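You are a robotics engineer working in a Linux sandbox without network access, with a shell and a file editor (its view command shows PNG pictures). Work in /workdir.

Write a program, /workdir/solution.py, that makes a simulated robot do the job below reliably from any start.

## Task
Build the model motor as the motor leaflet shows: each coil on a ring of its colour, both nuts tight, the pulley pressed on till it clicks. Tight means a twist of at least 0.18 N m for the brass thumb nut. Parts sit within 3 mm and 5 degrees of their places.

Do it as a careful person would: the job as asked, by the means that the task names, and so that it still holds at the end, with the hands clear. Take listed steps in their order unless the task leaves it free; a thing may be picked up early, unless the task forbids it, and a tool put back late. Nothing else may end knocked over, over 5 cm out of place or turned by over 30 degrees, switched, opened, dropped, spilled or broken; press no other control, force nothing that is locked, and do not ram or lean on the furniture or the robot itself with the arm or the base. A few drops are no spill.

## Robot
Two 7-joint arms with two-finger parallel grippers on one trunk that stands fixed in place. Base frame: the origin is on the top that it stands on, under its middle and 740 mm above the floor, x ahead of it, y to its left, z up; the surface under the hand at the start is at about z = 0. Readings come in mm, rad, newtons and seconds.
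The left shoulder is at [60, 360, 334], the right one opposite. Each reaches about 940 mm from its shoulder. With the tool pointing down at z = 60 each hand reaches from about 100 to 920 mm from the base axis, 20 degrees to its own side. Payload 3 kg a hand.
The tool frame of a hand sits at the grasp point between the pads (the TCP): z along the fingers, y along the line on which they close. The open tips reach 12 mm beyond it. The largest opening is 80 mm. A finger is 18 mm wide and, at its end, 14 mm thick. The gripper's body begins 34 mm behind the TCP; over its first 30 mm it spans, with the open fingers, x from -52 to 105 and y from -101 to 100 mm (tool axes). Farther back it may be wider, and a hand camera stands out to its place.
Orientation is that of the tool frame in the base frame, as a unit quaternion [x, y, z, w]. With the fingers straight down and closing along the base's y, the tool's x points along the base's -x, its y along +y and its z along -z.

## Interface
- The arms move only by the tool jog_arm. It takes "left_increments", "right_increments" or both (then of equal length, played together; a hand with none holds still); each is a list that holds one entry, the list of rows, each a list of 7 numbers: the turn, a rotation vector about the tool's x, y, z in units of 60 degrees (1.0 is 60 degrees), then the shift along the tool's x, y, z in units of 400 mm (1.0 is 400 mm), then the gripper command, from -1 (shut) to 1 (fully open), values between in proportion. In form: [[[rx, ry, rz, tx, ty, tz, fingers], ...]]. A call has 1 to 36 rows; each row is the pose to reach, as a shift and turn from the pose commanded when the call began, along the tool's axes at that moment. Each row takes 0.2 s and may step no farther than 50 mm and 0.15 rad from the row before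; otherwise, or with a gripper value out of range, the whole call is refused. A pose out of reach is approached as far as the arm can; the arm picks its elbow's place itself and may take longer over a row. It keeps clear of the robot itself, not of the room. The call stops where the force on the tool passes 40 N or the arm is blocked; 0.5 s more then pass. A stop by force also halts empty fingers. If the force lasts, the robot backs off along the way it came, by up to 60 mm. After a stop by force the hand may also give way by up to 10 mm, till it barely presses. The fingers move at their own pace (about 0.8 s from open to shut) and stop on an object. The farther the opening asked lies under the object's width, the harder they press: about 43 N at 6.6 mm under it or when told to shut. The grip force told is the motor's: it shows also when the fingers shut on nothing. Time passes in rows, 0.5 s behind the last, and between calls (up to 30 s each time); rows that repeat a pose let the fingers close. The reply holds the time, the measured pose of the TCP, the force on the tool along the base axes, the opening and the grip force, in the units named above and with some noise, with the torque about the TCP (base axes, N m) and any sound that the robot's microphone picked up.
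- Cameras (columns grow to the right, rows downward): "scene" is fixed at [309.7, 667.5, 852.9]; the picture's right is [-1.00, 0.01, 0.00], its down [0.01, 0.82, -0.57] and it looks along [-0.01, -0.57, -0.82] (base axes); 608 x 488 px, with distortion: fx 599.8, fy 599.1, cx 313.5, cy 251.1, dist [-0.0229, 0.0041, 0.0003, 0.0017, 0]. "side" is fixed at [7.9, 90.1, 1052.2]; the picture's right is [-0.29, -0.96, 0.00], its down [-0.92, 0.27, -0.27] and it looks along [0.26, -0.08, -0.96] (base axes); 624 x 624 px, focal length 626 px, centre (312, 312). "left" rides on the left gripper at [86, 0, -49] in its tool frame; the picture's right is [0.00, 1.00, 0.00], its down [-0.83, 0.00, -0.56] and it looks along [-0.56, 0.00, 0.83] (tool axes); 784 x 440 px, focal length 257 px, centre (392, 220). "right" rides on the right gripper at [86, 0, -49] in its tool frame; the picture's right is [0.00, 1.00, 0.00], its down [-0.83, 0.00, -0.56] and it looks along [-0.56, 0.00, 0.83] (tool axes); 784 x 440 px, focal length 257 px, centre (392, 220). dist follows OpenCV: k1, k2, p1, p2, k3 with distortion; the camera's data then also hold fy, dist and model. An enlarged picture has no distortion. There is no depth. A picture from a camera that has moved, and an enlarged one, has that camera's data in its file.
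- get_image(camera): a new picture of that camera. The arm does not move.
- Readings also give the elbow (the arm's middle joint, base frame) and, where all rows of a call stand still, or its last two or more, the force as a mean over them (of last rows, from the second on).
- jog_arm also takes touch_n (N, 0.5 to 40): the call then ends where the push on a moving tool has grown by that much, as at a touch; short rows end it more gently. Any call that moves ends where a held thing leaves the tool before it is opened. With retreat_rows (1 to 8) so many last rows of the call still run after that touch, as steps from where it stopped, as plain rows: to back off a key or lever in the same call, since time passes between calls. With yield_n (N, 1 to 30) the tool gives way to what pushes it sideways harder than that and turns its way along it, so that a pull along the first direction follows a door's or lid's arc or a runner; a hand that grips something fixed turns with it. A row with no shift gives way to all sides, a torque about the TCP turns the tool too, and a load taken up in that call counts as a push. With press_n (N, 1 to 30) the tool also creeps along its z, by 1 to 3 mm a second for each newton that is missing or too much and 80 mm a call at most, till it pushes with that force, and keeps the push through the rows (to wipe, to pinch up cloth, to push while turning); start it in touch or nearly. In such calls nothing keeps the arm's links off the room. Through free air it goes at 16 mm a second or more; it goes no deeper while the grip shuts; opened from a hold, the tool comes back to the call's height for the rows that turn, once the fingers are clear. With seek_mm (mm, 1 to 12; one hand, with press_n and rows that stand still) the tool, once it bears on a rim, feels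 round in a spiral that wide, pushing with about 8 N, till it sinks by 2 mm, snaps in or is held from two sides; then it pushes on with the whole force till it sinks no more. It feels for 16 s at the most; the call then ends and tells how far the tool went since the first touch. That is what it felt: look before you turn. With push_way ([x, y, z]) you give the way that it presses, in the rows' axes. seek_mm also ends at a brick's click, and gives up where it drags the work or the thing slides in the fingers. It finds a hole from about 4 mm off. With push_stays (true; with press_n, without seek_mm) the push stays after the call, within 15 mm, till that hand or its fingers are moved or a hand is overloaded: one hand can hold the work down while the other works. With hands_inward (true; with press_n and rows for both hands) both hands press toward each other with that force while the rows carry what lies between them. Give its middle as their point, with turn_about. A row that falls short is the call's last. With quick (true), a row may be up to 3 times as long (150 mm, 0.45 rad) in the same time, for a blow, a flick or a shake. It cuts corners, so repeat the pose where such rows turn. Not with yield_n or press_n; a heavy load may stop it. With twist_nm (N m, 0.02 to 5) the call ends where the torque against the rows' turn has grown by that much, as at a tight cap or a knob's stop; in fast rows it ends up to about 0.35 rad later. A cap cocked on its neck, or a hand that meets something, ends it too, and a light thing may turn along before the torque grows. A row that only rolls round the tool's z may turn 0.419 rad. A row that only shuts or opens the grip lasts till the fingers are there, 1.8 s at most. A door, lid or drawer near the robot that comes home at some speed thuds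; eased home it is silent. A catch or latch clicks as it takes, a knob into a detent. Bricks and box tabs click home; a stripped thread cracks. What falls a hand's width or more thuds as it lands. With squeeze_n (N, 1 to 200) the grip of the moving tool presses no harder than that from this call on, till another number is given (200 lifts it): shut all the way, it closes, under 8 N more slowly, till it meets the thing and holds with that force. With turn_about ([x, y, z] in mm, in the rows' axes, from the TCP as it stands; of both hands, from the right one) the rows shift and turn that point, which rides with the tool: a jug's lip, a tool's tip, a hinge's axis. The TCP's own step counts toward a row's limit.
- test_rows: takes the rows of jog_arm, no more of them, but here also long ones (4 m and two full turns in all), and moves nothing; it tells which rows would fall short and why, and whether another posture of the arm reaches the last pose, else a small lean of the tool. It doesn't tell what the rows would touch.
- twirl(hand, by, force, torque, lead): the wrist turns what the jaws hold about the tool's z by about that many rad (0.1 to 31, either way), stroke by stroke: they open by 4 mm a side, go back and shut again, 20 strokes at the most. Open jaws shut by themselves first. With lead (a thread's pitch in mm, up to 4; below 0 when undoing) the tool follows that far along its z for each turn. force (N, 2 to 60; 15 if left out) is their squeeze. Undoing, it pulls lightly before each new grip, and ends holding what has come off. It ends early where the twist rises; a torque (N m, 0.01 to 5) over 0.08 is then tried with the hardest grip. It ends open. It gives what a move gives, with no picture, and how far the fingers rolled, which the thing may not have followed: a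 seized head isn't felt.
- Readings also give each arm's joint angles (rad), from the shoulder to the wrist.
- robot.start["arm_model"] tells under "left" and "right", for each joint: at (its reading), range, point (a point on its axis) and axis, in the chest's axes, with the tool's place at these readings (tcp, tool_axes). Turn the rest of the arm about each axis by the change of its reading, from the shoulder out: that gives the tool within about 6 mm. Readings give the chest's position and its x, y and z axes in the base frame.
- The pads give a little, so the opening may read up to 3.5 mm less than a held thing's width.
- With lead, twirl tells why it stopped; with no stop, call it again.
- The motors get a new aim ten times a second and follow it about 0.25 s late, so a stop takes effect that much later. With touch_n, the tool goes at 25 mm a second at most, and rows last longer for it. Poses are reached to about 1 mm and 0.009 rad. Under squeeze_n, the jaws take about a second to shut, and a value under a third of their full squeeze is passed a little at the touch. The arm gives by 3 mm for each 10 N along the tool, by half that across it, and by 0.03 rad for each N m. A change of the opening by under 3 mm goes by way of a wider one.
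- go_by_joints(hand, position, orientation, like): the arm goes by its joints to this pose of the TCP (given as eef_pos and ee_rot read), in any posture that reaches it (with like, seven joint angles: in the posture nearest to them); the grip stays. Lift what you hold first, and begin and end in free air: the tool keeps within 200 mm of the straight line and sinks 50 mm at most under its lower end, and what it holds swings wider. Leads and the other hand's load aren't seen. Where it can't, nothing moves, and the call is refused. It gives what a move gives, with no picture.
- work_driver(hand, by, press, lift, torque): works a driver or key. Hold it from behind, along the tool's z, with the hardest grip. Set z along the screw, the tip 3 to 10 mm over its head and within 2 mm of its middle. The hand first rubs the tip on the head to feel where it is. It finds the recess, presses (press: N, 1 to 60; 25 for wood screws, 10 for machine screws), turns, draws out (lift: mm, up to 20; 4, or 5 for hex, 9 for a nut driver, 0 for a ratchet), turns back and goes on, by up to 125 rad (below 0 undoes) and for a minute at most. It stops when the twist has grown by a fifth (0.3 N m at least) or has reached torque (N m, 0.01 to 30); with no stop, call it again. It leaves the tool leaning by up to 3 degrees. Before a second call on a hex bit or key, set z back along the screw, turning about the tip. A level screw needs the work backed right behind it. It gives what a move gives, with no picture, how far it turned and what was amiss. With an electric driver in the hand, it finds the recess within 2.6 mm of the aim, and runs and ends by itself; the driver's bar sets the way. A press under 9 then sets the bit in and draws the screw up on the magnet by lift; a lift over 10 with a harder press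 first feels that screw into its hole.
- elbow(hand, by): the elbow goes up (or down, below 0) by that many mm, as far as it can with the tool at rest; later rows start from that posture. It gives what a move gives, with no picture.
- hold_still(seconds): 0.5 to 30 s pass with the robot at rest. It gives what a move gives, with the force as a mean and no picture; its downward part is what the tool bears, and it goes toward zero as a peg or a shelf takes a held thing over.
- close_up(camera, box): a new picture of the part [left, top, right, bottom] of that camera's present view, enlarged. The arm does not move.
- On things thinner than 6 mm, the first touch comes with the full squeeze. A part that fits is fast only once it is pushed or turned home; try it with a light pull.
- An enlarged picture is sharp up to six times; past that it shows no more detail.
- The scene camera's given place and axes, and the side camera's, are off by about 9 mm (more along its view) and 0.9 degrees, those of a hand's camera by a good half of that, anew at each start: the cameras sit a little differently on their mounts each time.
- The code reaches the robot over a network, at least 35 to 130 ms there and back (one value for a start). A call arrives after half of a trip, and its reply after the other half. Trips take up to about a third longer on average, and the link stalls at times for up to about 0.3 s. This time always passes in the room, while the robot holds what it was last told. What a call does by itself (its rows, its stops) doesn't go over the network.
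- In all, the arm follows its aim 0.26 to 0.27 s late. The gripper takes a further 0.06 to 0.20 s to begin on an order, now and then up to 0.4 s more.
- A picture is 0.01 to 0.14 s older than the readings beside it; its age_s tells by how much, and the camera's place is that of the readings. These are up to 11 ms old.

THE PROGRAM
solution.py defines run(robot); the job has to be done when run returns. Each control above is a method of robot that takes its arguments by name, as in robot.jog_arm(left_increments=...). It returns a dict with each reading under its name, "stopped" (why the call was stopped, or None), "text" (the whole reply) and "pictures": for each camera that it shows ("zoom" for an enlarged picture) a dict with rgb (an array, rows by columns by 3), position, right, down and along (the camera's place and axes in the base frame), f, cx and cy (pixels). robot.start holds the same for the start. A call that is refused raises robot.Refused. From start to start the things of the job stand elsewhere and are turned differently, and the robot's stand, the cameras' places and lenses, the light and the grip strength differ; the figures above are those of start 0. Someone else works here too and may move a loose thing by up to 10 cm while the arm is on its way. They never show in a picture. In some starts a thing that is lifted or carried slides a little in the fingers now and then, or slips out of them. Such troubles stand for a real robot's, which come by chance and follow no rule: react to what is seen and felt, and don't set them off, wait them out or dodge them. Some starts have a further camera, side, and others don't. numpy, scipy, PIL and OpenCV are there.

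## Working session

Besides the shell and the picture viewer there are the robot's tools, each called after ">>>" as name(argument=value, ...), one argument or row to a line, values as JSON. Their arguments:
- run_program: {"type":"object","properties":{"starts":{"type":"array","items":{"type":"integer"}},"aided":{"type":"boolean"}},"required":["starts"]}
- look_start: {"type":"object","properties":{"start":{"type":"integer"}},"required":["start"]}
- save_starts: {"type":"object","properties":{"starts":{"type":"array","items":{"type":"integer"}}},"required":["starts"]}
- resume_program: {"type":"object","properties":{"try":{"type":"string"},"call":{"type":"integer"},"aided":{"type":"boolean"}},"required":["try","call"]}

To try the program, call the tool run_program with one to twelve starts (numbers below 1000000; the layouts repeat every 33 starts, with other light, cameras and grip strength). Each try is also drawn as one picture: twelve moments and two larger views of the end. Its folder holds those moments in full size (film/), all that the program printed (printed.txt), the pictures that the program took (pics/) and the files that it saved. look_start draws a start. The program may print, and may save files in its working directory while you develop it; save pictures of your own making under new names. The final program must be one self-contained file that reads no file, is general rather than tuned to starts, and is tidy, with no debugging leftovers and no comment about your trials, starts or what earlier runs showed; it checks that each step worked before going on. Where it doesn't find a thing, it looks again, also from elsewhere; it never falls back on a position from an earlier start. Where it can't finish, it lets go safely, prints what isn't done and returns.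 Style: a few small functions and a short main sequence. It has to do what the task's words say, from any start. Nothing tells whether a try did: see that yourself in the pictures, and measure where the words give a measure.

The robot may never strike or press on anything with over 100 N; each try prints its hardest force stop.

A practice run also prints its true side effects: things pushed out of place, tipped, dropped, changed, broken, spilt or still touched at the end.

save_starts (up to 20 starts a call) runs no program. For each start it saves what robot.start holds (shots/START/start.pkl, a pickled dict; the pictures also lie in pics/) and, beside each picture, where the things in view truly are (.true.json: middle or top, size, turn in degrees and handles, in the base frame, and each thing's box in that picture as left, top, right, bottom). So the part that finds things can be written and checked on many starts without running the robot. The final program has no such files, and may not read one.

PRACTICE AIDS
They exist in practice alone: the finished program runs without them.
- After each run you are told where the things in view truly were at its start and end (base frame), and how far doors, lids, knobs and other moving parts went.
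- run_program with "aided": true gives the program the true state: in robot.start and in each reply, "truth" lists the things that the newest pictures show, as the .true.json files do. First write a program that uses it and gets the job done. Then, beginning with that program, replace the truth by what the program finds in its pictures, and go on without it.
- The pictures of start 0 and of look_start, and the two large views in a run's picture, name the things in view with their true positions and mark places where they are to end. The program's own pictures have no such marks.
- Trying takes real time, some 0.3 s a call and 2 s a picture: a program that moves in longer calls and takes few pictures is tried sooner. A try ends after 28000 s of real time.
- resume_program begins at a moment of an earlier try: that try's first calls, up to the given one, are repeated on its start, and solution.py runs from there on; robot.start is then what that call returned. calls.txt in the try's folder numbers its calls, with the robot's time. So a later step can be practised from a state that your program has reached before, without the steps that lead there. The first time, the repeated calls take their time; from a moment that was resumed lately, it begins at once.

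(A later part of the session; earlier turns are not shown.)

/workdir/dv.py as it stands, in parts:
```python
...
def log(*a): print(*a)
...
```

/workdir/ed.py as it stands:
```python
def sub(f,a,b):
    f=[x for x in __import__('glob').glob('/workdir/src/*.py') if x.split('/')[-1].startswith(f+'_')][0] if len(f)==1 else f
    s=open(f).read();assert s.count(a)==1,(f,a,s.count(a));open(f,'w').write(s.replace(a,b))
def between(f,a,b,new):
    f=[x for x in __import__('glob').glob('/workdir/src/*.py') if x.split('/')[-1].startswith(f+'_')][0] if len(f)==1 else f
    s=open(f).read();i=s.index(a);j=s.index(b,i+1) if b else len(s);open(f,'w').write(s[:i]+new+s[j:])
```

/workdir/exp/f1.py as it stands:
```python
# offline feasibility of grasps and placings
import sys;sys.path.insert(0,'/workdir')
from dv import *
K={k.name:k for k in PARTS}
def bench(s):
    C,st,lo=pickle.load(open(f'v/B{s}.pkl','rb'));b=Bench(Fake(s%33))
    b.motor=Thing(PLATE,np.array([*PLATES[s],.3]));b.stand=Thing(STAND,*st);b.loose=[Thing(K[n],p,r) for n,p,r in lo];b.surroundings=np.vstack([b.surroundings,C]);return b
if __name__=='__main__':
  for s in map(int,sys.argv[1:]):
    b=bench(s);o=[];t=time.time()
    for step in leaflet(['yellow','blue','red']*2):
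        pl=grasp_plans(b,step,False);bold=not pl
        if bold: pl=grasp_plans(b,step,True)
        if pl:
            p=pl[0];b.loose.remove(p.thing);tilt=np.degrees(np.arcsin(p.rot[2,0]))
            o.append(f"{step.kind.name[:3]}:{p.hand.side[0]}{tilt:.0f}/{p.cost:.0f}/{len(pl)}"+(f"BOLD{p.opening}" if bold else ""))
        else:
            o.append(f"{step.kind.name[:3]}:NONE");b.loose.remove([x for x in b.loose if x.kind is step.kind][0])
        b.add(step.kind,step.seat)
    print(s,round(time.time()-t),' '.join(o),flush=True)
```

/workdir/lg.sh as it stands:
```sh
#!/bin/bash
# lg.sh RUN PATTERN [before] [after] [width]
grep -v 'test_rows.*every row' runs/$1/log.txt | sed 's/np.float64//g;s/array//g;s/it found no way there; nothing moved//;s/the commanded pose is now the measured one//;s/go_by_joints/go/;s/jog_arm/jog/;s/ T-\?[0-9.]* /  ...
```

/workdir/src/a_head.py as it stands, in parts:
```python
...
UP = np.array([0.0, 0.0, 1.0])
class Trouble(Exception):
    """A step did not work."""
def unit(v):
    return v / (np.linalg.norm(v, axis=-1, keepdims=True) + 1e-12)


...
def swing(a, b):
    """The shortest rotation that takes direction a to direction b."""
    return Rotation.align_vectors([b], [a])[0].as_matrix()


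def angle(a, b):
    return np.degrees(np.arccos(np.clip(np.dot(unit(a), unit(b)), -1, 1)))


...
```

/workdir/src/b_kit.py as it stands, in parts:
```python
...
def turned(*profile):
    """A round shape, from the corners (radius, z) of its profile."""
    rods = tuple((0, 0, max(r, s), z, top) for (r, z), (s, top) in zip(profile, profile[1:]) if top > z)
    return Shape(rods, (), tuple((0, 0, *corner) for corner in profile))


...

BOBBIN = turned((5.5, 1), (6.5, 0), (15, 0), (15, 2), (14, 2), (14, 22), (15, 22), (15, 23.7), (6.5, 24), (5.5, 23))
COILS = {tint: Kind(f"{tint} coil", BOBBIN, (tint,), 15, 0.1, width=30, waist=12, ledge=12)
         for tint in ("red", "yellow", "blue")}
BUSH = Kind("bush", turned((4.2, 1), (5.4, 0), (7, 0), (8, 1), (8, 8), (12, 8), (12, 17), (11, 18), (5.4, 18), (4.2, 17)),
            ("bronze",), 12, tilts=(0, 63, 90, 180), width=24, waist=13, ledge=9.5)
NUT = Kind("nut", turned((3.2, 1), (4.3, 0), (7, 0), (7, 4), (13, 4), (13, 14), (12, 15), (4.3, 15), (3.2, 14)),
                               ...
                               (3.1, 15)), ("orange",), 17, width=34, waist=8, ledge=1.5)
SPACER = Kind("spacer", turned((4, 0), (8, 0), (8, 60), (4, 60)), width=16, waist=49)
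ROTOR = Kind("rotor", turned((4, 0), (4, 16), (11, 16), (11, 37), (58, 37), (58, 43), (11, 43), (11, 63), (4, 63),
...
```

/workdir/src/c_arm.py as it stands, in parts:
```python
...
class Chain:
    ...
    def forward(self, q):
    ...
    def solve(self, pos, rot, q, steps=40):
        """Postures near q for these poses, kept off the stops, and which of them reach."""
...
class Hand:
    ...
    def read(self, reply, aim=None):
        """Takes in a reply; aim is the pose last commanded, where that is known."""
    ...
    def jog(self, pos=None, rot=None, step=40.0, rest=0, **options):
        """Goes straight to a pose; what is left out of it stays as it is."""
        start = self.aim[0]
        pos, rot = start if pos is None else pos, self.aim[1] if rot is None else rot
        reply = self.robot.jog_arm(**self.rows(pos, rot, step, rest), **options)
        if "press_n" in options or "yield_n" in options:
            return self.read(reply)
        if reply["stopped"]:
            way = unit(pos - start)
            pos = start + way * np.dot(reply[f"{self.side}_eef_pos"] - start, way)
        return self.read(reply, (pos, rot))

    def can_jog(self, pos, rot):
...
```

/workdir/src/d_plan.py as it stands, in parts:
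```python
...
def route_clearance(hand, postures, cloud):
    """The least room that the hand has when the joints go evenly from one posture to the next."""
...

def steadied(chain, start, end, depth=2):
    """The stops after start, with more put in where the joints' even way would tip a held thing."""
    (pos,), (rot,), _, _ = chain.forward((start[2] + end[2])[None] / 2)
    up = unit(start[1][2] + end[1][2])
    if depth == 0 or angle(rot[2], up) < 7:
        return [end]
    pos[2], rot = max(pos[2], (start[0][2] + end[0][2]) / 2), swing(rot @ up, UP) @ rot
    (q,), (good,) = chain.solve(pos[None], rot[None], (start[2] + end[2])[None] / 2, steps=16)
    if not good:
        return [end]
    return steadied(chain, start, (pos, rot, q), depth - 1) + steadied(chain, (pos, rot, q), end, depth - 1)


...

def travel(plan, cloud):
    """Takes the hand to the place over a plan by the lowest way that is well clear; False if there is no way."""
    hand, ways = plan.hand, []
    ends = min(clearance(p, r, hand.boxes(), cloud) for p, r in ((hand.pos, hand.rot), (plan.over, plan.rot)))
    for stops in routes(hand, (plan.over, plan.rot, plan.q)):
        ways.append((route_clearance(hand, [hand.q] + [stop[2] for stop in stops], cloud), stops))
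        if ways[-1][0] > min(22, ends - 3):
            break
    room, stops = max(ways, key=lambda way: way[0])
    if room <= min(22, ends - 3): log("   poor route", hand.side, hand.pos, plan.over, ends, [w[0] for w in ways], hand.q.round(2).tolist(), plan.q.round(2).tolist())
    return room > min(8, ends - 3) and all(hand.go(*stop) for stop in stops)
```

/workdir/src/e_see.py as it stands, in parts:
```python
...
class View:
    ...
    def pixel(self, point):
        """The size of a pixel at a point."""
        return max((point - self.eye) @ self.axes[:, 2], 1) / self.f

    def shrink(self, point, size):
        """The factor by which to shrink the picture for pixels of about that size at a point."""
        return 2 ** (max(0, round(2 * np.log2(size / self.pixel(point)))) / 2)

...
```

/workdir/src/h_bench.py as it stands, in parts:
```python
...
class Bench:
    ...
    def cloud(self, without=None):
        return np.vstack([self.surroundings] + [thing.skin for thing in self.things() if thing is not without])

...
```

```bash
cd /workdir && python3 - <<'E'
from ed import *
sub('b','BOBBIN = turned((5.5, 1), (6.5, 0), (15, 0), (15, 2), (14, 2), (14, 22), (15, 22), (15, 23.7), (6.5, 24), (5.5, 23))',
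'''BOBBIN = turned((5.4, 0.9), (6.3, 0), (15, 0.35), (15, 2.3), (14.2, 2.8), (14.2, 21.3), (15, 21.5), (15, 23.5), (6.3, 24),
                (5.4, 23.1))''')
sub('b','''turned((4.2, 1), (5.4, 0), (7, 0), (8, 1), (8, 8), (12, 8), (12, 17), (11, 18), (5.4, 18), (4.2, 17)),
            ("bronze",)''','''turned((4.2, 1), (5.4, 0), (6.8, 0), (7.8, 1), (7.8, 8), (11.8, 8), (11.8, 17), (10.9, 18), (5.4, 18),
                           (4.2, 17)), ("bronze",)''')
sub('b','turned((4, 0), (8, 0), (8, 60), (4, 60))','turned((4.1, 0), (8, 0.25), (8, 59.75), (4.1, 60))')
E
for r in 020_start8 021_start1 021_start20 021_start7; do echo == $r; grep -B4 'SEEK' runs/$r/log.txt | grep -v '^--' | grep -v go_by | sed 's/np.float64//g;s/array//g;s/jog_arm//;s/the commanded pose is now the measured one//' | cut -c1-330 | head -16; done
```

```text
== 020_start8
  #290 t368.4  r [-1.  -0.2 36. ] {'touch_n': 6} -> [293.5, -8.7, 67.8] F[-1.5, 0.7, 0.0] T0.02 w29.2 g44.0  ['stopped in row 4 (right hand): TOUCH']
   depth [-0.8 -0.2 23.3]
  #291 t376.0  r [0. 0. 0.] {'press_n': 12, 'seek_mm': 3, 'push_way': [-0.026568343977284893, -0.002568159822410647, 0.9996437003519959]} -> [293.4, -7.8, 43.8] F[0.3, -0.6, 0.8] T0.01 w29.2 g43.6  ['the right tool went since the first touch: [0.1, 0.8, -0.1]', 'stopped in row 4 (right hand): it sank and bears again, or is held 
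   SEEK depth [-0.9  0.7 -0.7]
  #334 t436.6  l [-1.3 -0.2 90. ] {'touch_n': 6} -> [314.5, 115.5, 94.6] F[0.3, 0.6, -0.4] T0.0 w15.3 g43.6  ['stopped in row 14 (left hand): TOUCH']
   depth [ 0.2  1.3 21.5]
  #335 t457.2  l [0. 0. 0.] {'press_n': 12, 'seek_mm': 3, 'push_way': [-0.013388331597142384, -0.0008337715465962323, 0.9999100246532451]} -> [314.1, 116.4, 72.3] F[0.6, 0.3, 0.5] T-0.02 w15.2 g43.9  ['the left tool went since the first touch: [-0.5, 1.2, -0.1]', 'stopped in row 4 (left hand): it sank and bears again, or is held
   SEEK depth [-0.2  2.2 -0.8]
== 021_start1
  #185 t229.8  r [-0.9  0.1 36. ] {'touch_n': 6} -> [359.7, 30.9, 67.7] F[0.0, 0.0, -0.4] T-0.01 w29.3 g37.3  ['stopped in row 4 (right hand): TOUCH']
   depth [-0.3 -0.4 22.9]
  #186 t235.5  r [0. 0. 0.] {'press_n': 12, 'seek_mm': 3, 'push_way': [-0.026763211585390245, 0.0019202304276513173, 0.9996399567948155]} -> [359.1, 30.6, 43.7] F[-0.7, 0.7, 0.0] T-0.02 w29.3 g37.1  ['the right tool went since the first touch: [-0.8, -0.6, 0.1]', 'stopped in row 4 (right hand): it sank and bears again, or is hel
   SEEK depth [-0.9 -0.7 -1.1]
  #228 t284.8  r [-10.   -0.1  34.6] {'touch_n': 6} -> [337.6, 68.4, 69.8] F[0.2, -0.2, -0.3] T-0.02 w29.0 g37.6  ['stopped in row 4 (right hand): TOUCH']
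   depth [ 0.4 -0.  22.9]
  #229 t292.0  r [0. 0. 0.] {'press_n': 12, 'seek_mm': 3, 'push_way': [-0.2762961060608029, -0.0053601996184705, 0.9610576101544005]} -> [338.4, 66.2, 45.9] F[-0.4, 0.0, 0.9] T0.01 w29.0 g37.8  ['the right tool went since the first touch: [0.7, -1.9, 0.1]', 'stopped in row 4 (right hand): it sank and bears again, or is held from
   SEEK depth [ 1.2 -2.2 -1. ]
  #251 t320.3  r [-28.3   0.   22.3] {'touch_n': 6} -> [291.6, -6.8, 72.2] F[-2.2, -1.2, 0.6] T-0.03 w29.3 g36.8  ['stopped in row 4 (right hand): TOUCH']
   depth [-0.2  0.5 22.7]
  #252 t329.1  r [0. 0. 0.] {'press_n': 12, 'seek_mm': 3, 'push_way': [-0.783560173999035, 0.00016615186280258265, 0.621315882716803]} -> [290.9, -9.0, 47.7] F[-0.6, 0.8, 0.4] T-0.02 w29.3 g37.1  ['the right tool went since the first touch: [-0.8, -1.5, -0.1]', 'stopped in row 4 (right hand): it sank and bears again, or is held 
   SEEK depth [-0.9 -1.7 -1.8]
  #293 t386.8  l [-1.8 -0.  90. ] {'touch_n': 6} -> [315.4, 114.6, 101.0] F[-0.1, 3.1, 0.3] T0.03 w14.8 g37.0  ['stopped in row 13 (left hand): TOUCH']
   depth [-0.   1.7 29.3]
  #294 t408.9  l [0. 0. 0.] {'press_n': 12, 'seek_mm': 3, 'push_way': [-0.018053947725196584, -0.0037700773125992444, 0.9998299062783594]} -> [313.5, 117.6, 71.7] F[-1.3, 0.1, 0.6] T-0.02 w14.5 g36.8  ['the left tool went since the first touch: [-1.9, 3.0, -0.2]', 'stopped in row 4 (left hand): it sank and bears again, or is hel
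   SEEK depth [-1.9  4.7  0. ]
== 021_start20
  #244 t328.9  l [ 4.6  0.  17.4] {'touch_n': 6} -> [315.5, 29.2, 43.2] F[-0.5, 0.9, -0.2] T0.03 w22.9 g44.5  ['stopped in row 3 (left hand): TOUCH']
   depth [-0.1  0.1  6.8]
  #245 t335.6  l [0. 0. 0.] {'press_n': 12, 'seek_mm': 3, 'push_way': [0.2506890851707272, 0.0021686944459435448, 0.9680652247347097]} -> [314.2, 28.9, 36.2] F[1.1, 1.1, 1.2] T0.0 w22.9 g44.2  ['the left tool went since the first touch: [-1.3, -0.2, 0.1]', 'stopped in row 4 (left hand): it sank and bears again, or is held from t
   SEEK depth [-1.4 -0.2 -0.2]
  #286 t393.6  r [-1.1 -0.  36. ] {'touch_n': 6} -> [337.6, -8.3, 69.3] F[-0.2, 1.3, 1.7] T-0.02 w28.7 g43.5  ['stopped in row 4 (right hand): TOUCH']
   depth [ 0.8  0.5 24.1]
  #287 t397.5  r [0. 0. 0.] {'press_n': 12, 'seek_mm': 3, 'push_way': [-0.030524725027272097, -0.0008827149991493134, 0.9995336222340097]} -> [336.3, -7.7, 44.3] F[0.3, 0.1, 1.4] T0.02 w28.7 g44.2  ['the right tool went since the first touch: [-0.5, -0.2, -23.8]', 'stopped in row 4 (right hand): it sank and bears again, or is he
   SEEK depth [-0.5  1.1 -0.9]
  #347 t471.4  r [-9.6  0.1 34.7] {'touch_n': 6} -> [337.6, 68.3, 70.2] F[-0.3, -0.1, -1.0] T0.01 w28.9 g44.2  ['stopped in row 4 (right hand): TOUCH']
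   depth [ 0.3  0.4 23. ]
  #348 t479.0  r [0. 0. 0.] {'press_n': 12, 'seek_mm': 3, 'push_way': [-0.2618325036486135, 0.00037585717427377624, 0.9651132569623542]} -> [337.7, 67.0, 46.3] F[-0.2, 0.1, 1.0] T0.02 w28.9 g43.6  ['the right tool went since the first touch: [0.0, -1.2, 0.0]', 'stopped in row 4 (right hand): it sank and bears again, or is held f
   SEEK depth [ 0.4 -0.9 -0.9]
  #419 t587.5  l [-1.5  0.2 90. ] {'touch_n': 6} -> [315.1, 114.7, 151.4] F[0.7, 0.6, 0.1] T0.0 w14.4 g44.1  ['stopped in row 3 (left hand): TOUCH']
   depth [ 0.1  0.5 78.6]
  #420 t600.1  l [0. 0. 0.] {'press_n': 12, 'seek_mm': 3, 'push_way': [-0.016459226008297627, 0.00501298254457874, 0.9998519709863135]} -> [314.6, 115.9, 73.3] F[0.5, 5.7, 1.0] T-0.03 w14.4 g43.6  
   SEEK depth [-0.4  1.7  0.5]
== 021_start7
```

```bash
cd /workdir; grep -n "BOBBIN =" src/b_kit.py; grep -h 'poor route' runs/02*/log.txt | sed 's/np.float64//g' | python3 -c "
import sys,re
for l in sys.stdin: print(re.sub(r'(\d+\.\d\d)\d+',r'\1',l.strip())[:330])" | head -14; ./lg.sh 021_start8 'force on the tool' 1 0 200 1 >/dev/null; grep -n -i 'blocked\|passed 40\|over 40' runs/021_start8/log.txt | head -3 | cut -c1-300
```

```text
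87:BOBBIN = turned((5.4, 0.9), (6.3, 0), (15, 0.35), (15, 2.3), (14.2, 2.8), (14.2, 21.3), (15, 21.5), (15, 23.5), (6.3, 24),
poor route right [338.7  66.6 339.8] [253.1 368.2 116.2] 28.39 [(19.05), (5.33), (-8.63), (-14.45), (-12.47), (13.34)] [0.85, -0.06, 0.05, 2.12, 0.29, 1.2, 1.04] [1.29, 0.97, -0.05, 1.12, 0.32, 1.16, 1.11]
poor route right [338.7  66.6 339.8] [252.3 368.2 114. ] 5.98 [(-3.29), (-12.80), (-19.26), (-18.67), (-19.98), (-3.42)] [0.85, -0.06, 0.05, 2.12, 0.29, 1.2, 1.04] [1.24, 0.91, 0.11, 1.25, -0.1, 0.99, -0.21]
poor route right [338.7  66.6 339.8] [252.3 368.2 114. ] 5.98 [(-7.21), (-14.94), (-19.64), (-20.03), (-17.68), (-7.03)] [0.85, -0.06, 0.05, 2.12, 0.29, 1.2, 1.04] [1.21, 0.91, 0.16, 1.25, -0.15, 0.99, -2.81]
poor route right [338.7  66.6 339.8] [252.3 368.2 114. ] 5.98 [(-13.46), (-19.07), (-19.61), (-21.15), (-19.94), (-13.69)] [0.85, -0.06, 0.05, 2.12, 0.29, 1.2, 1.04] [0.97, 0.98, 0.51, 1.23, -0.49, 1.05, -3.18]
poor route left [150.1 750.1 380.1] [ 269.2 -301.5  162. ] 20.91 [(12.29), (12.29), (5.14), (-7.77), (-9.08), (-7.28)] [-1.29, -0.49, -0.04, 2.44, -0.02, 1.19, -0.02] [1.67, 0.69, -0.49, 1.6, 0.38, 0.95, 1.57]
poor route right [ 150.2 -750.   380.3] [ 295.2 -326.4  113.7] 24.67 [(-17.82), (-17.82), (-17.82), (-17.82), (-17.82), (-18.94)] [-1.3, -0.49, -0.04, 2.44, -0.02, 1.19, -0.02] [-1.49, 0.64, 1.64, 2.79, 2.28, -0.51, -0.64]
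poor route right [ 150.2 -750.   380.3] [ 295.  -326.4  113.7] 19.76 [(-5.82), (-3.29), (-5.82), (-5.82), (-5.82), (-4.87)] [-1.3, -0.49, -0.04, 2.44, -0.02, 1.19, -0.02] [1.99, -0.09, -2.28, 2.79, -2.57, -0.36, -2.15]
poor route left [149.9 749.7 379.7] [ 295.2 -326.5  113.7] 19.84 [(-9.53), (-2.59), (5.67), (5.45), (7.91), (-7.64)] [-1.3, -0.49, -0.04, 2.44, -0.02, 1.2, -0.02] [1.4, 0.98, -0.2, 1.09, 0.03, 1.3, -0.58]
poor route left [149.9 749.7 379.7] [ 295.4 -326.5  113.7] 24.80 [(-6.71), (1.88), (13.80), (14.55), (-6.71), (-6.13)] [-1.3, -0.49, -0.04, 2.44, -0.02, 1.2, -0.02] [1.22, 1.01, 0.07, 1.03, -0.14, 1.36, -0.26]
poor route left [149.9 749.7 379.7] [ 295.2 -326.5  113.7] 19.84 [(-6.00), (0.89), (5.38), (5.17), (9.47), (-5.71)] [-1.3, -0.49, -0.04, 2.44, -0.02, 1.2, -0.02] [0.86, 1.13, 0.75, 1.05, -0.79, 1.46, -3.4]
poor route left [149.9 749.7 379.7] [ 295.  -325.1  113.7] 20.26 [(-12.73), (-4.12), (6.19), (6.88), (8.21), (9.13)] [-1.3, -0.49, -0.04, 2.44, -0.02, 1.2, -0.02] [1.11, 0.71, 0.15, 1.69, -0.29, 0.5, -2.74]
poor route right [338.5  67.2  90.8] [205.  407.2 117.5] 16.05 [(-6.09), (10.17), (5.11), (-12.92), (-18.76), (-17.50)] [0.9, 0.36, 0.05, 2.28, 0.39, 0.64, 0.87] [1.24, 0.89, 0.06, 1.4, 1.13, 0.76, 1.23]
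poor route right [338.5  66.8 149.4] [204.9 408.6 117.4] 30.0 [(8.93), (7.81), (-3.26), (-4.97), (2.59), (5.15)] [0.9, 0.22, 0.04, 2.28, 0.35, 0.76, 0.93] [1.06, 1.16, 0.43, 0.9, 0.14, 1.2, -1.77]
poor route right [338.5  67.  150.5] [201.2 402.  117.4] 13.80 [(2.55), (-4.07), (-8.07), (-13.21), (-14.16), (-12.07)] [0.9, 0.22, 0.04, 2.28, 0.35, 0.77, 0.93] [0.95, 1.0, 0.52, 1.28, 0.12, 0.83, -1.47]
```

```bash
cd /workdir && cat runs/02*/log.txt | grep -o "\[['\"].*" | sed 's/[-0-9.]\+/N/g' | sort | uniq -c | sort -rn | cut -c1-330 | head -30; grep -h REFUSED runs/02*/log.txt | sed 's/[-0-9.]\+/N/g' | cut -c1-140 | sort | uniq -c | sort -rn | head
```

```text
    634 ['every row is in reach']
     45 ['stopped in row N (right hand): TOUCH']
     31 ['the right tool went since the first touch: [N, N, N]', 'stopped in row N (right hand): it sank and bears again, or is held from two sides; the commanded pose is now the measured one']
     27 ['stopped in row N (left hand): TOUCH']
     18 ['the right tool went since the first touch: [N, N, N]']
      7 ['the left tool went since the first touch: [N, N, N]', 'stopped in row N (left hand): it sank and bears again, or is held from two sides; the commanded pose is now the measured one']
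      3 ['stopped (right hand): the force on the tool passed its limit at N N (the readings are from after the stop); the commanded pose is now the measured one']
      3 ["left hand would fall short: row N, N (row N: the arm would meet the robot's body; short by N mm and N rad; no clear posture reaches the last pose from here; it does with the tool turned by [N, N, N] rad about the base axes)"]
      2 ['the left tool went since the first touch: [N, N, N]']
      2 ['fingers rolled: N', 'strokes: N']
      2 ["right hand would fall short: row N (row N: the arm would meet the robot's body; short by N mm and N rad; another posture of the arm reaches the last pose)"]
      1 ['the right wrist leant on something, up to N N', 'stopped (right hand): the arm was blocked (hand on something outside); the commanded pose is now the measured one']
      1 ['stopped in row N (right hand): the held thing left the tool; the commanded pose is now the measured one']
      1 ['stopped (left hand): the held thing left the tool; the commanded pose is now the measured one']
      1 ['stopped (left hand): the force on the tool passed its limit at N N (the readings are from after the stop); the commanded pose is now the measured one']
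      1 ['right hand out of reach, approached as far as the arm can: row N (row N: the arm would meet the other arm; short by N mm and N rad)']
      1 ['heard: thud', 'stopped (right hand): the held thing left the tool; the commanded pose is now the measured one']
      1 ['fingers rolled: N', 'strokes: N', 'stopped: the twist at the wrist rose to the torque asked for']
      1 ["right hand would fall short: row N, N (row N: the arm would meet the robot's body; short by N mm and N rad; no clear posture reaches the last pose from here; it does with the tool turned by [N, N, N] rad about the base axes)"]
    108   #N go_by_joints right REFUSED it found no way there; nothing moved [N N N] [N, N, N, N, N, N, N]
     24   #N go_by_joints left REFUSED it found no way there; nothing moved [N N N] [N, N, N, N, N, N, N]
     20   #N go_by_joints left REFUSED it found no way there; nothing moved [ N N  N] [N, N, N, N, N, N, N]
      3   #N go_by_joints left REFUSED it found no way there; nothing moved [N  N N] [N, N, N, N, N, N, N]
```

```bash
cd /workdir && for r in 020_start0 020_start8 021_start1 021_start20 021_start7 021_start8; do echo "== $r"; grep -h -B1 'passed its limit\|leant on\|meet the other' runs/$r/log.txt | sed 's/the commanded pose is now the measured one//;s/(the readings are from after the stop)//' | cut -c1-250; grep REFUSED runs/$r/log.txt | sed 's/.*go_by_joints//;s/REFUSED it found no way there; nothing moved//' | awk '{print $1,$2,$3,$4,$5}' | sed 's/\[[-0-9.]*,//' | sort | uniq -c | sort -rn | head -4; done
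```

```text
== 020_start0
  #327 t454.8 jog_arm r [0. 0. 0.]  -> [291.2, -7.4, 92.7] F[-1.0, 0.3, 0.4] T0.0 w45.2 g0.2  
  #328 t455.6 jog_arm r [-41.3  -0.  -65.8]  -> [291.0, -7.1, 105.6] F[-0.4, -0.6, -0.8] T0.0 w45.2 g0.0  ['right hand out of reach, approached as far as the arm can: row 1 (row 1: the arm would meet the other arm; short by 6.0 mm and 0.0 rad)']
--
  #544 t788.5 go_by_joints l   -> [586.1, -234.4, 259.6] F[0.7, -0.6, -0.7] T-0.02 w18.1 g0.0 dq 0.03 
  #545 t789.7 go_by_joints l   -> [587.1, -238.6, 154.5] F[-1.8, 0.2, 3.0] T-0.04 w17.9 g0.1 dq 0.07 ['stopped (left hand): the force on the tool passed its limit at 40 N ; ']
--
  #592 t847.6 jog_arm r [0. 0. 0.]  -> [340.2, -16.0, 391.3] F[-0.3, -0.5, -0.9] T0.0 w18.3 g0.0  
  #593 t849.5 go_by_joints r   -> [538.2, -176.1, 205.2] F[1.4, 0.3, -0.4] T0.04 w18.3 g0.1 dq 0.27 ['stopped (right hand): the force on the tool passed its limit at 40 N ; ']
      4 right [238. 322. 116.] 
      3 right [299. 331. 116.] 
      3 right [239. 322. 117.] 
      2 right [239. 323. 117.] 
== 020_start8
     14 right [228. 332. 110.] 
     13 right [228. 331. 260.] 
     12 left [226. 332. 107.] 
      4 left [226. 331. 107.] 
== 021_start1
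      5 right [253. 368. 116.] 
      3 right [253. 369. 116.] 
      3 right [253. 367. 117.] 
      3 left [ 269. -301. 162.]
== 021_start20
  #183 t246.9 go_by_joints r   -> [351.6, 349.6, 199.7] F[-0.7, -0.7, -0.2] T-0.03 w10.0 g0.0 dq 0.00 
  #184 t249.5 go_by_joints r   -> [429.0, -56.8, 198.4] F[-1.4, -0.3, -0.6] T0.01 w10.0 g0.1 dq 1.63 ['the right wrist leant on something, up to 19 N', 'stopped (right hand): the arm was blocked (hand on something outside); ']
      8 right [344. 359. 106.] 
      7 right [344. 360. 106.] 
      7 left [343. 360. 107.] 
      6 right [344. 359. 105.] 
== 021_start7
== 021_start8
  #142 t188.5 jog_arm r [0. 0. 0.]  -> [149.9, -749.7, 379.9] F[-0.1, 0.7, -0.6] T-0.01 w40.1 g0.0  
  #143 t192.4 go_by_joints r   -> [271.7, -27.8, 91.3] F[2.2, -0.4, 0.8] T0.03 w40.1 g0.1 dq 0.64 ['stopped (right hand): the force on the tool passed its limit at 40 N ; ']
  #144 t193.4 go_by_joints r   -> [266.5, -12.2, 89.6] F[0.4, 0.1, 0.1] T0.02 w40.1 g0.0 dq 0.46 ['stopped (right hand): the force on the tool passed its limit at 54 N ; ']
      1 right [105. 218. 114.] 
```

```bash
cd /workdir && python3 - <<'E'
from ed import *
between('d','def steadied(','def travel(','''def steadied(hand, start, end, depth=3):
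    """The stops after start, with more put in where the joints' even way would swing wide or tip a held thing."""
    q = (start[2] + end[2]) / 2
    (pos,), (rot,), _, _ = hand.chain.forward(q[None])
    up = unit(start[1][2] + end[1][2])
    if depth and hand.held and angle(rot[2], up) > 7:
        pos[2], rot = max(pos[2], (start[0][2] + end[0][2]) / 2), swing(rot @ up, UP) @ rot
        (q,), (split,) = hand.chain.solve(pos[None], rot[None], q[None], steps=16)
    else:
        split = depth and np.linalg.norm(pos - (start[0] + end[0]) / 2) > 45
    middle = pos, rot, q
    return steadied(hand, start, middle, depth - 1) + steadied(hand, middle, end, depth - 1) if split else [end]


def routes(hand, goal):
    """Ways to a goal (position, rotation, posture) as lists of such stops: the direct one, then ever higher ones."""
    start = hand.pos, hand.rot, hand.q
    for level, ahead in product((0, 150, 200, 260, 340, 420), (-np.inf, 370)):
        stops = [start]
        for pos, rot, q in (start, goal):
            raised = np.maximum(pos, [ahead if abs(pos[1]) < 600 else -np.inf, -np.inf, level])
            for outward in (0, 50, 100) if np.linalg.norm(raised - pos) > 20 else ():
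                stop = raised + outward * unit((pos - hand.chain.shoulder) * [1, 1, 0])
                (posture,), (good,) = hand.chain.solve(stop[None], rot[None], q[None], steps=16)
                if good:
                    stops.append((stop, rot, posture))
                    break
        yield [stop for leg in zip(stops, stops[1:] + [goal]) for stop in steadied(hand, *leg)]


''')
sub('c','''        self.read(reply, (pos, rot))
        return np.linalg.norm(self.pos - pos) < 8''','''        if self.read(reply, (pos, rot))["stopped"]:
            raise Trouble("the arm met something on its way")
        return np.linalg.norm(self.pos - pos) < 8''')
sub('e','return 2 ** (max(0, round(2 * np.log2(size / self.pixel(point)))) / 2)','return 2 ** (np.clip(round(2 * np.log2(size / self.pixel(point))), 0, 8) / 2)')
E
cat > exp/r1.py <<'E'
import sys,re;sys.path.insert(0,'/workdir');sys.path.insert(0,'/workdir/exp')
from f1 import *
for run,s in(('021_start1',34),('021_start20',53)):
  b=bench(s);cloud=b.cloud()
  for l in [l for l in open(f'runs/{run}/log.txt') if 'poor route' in l][:11]:
    side=l.split()[2];q0,q1=[np.array(eval(x)) for x in re.findall(r'\[[^\[\]]*\]',l)[-2:]];h=b.hands[side=='right']
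    P,R,_,_=h.chain.forward(np.array([q0,q1]));h.pos,h.rot,h.q,h.width=P[0],R[0],q0,40.
    t=time.time();W=[(route_clearance(h,[q0]+[x[2] for x in st],cloud),len(st)) for st in routes(h,(P[1],R[1],q1))]
    print(side,P[0].round(),P[1].round(),' '.join(f'{a:.0f}/{n}' for a,n in W),round(time.time()-t,1))
E
python3 exp/r1.py
```

```text
right [339.  66. 337.] [251. 367. 116.] 20/2 21/3 2/3 21/3 -8/3 21/3 -16/3 21/3 -15/3 20/3 15/3 17/3 0.5
right [339.  66. 337.] [249. 368. 113.] -8/2 7/4 -13/2 2/4 -21/2 -1/4 -21/2 -6/4 -20/2 -6/3 -7/3 -5/3 0.6
right [339.  66. 337.] [247. 370. 116.] -11/2 4/4 -19/2 -2/4 -19/2 -9/3 -21/2 -12/4 -21/2 -10/3 -12/3 -11/3 1.2
right [339.  66. 337.] [256. 368. 116.] -13/1 6/3 -16/2 5/3 -19/2 1/3 -19/2 -1/4 -20/2 -10/2 -11/2 -10/2 1.2
left [153. 749. 379.] [ 267. -301.  162.] 8/4 -1/5 8/4 -1/5 5/5 15/5 -10/5 12/5 -11/5 5/5 -9/6 1/7 0.8
right [ 149. -750.  379.] [ 298. -326.  115.] -13/4 -13/4 -13/4 -13/4 -13/4 -13/4 -13/4 -13/4 -13/4 -13/4 -19/5 -19/5 0.7
right [ 149. -750.  379.] [ 292. -326.  114.] -15/4 -6/5 -5/5 -5/5 -15/4 -15/4 -15/4 -15/4 -15/4 -15/4 -16/5 -16/5 0.9
left [149. 747. 378.] [ 293. -329.  118.] -11/4 -7/5 -1/5 -4/5 3/5 14/6 3/5 -11/4 5/6 -11/4 -5/5 -5/5 0.6
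left [149. 747. 378.] [ 295. -326.  111.] -10/4 -10/5 1/5 -3/5 14/5 -10/4 15/5 -10/4 -10/4 -10/4 -6/5 -6/5 0.6
left [149. 747. 378.] [ 298. -324.  111.] -4/4 -6/5 -4/5 1/5 9/5 26/5 9/5 -4/4 -4/4 -4/4 -5/5 -5/5 0.8
left [149. 747. 378.] [ 293. -328.  118.] -4/4 -6/5 -1/5 -5/5 4/5 15/5 4/5 19/5 6/5 17/5 6/6 14/6 0.6
right [337.  66.  89.] [207. 408. 118.] -7/1 29/3 12/3 28/3 7/3 27/3 -13/3 25/3 -18/3 27/3 -17/3 11/3 0.5
right [339.  70. 154.] [203. 409. 117.] 8/2 16/3 7/3 16/3 -3/4 15/3 -6/4 16/3 3/3 13/3 4/3 13/3 0.8
right [338.  69. 153.] [198. 404. 121.] -0/1 4/2 -5/2 4/2 -11/3 1/2 -15/3 -0/2 -17/3 -1/2 -14/3 -1/3 0.8
right [ 149. -748.  378.] [346. 357. 103.] -18/6 -6/7 -3/7 1/7 16/7 -18/6 -18/6 -18/6 -18/6 -18/6 -14/7 -14/7 0.7
```

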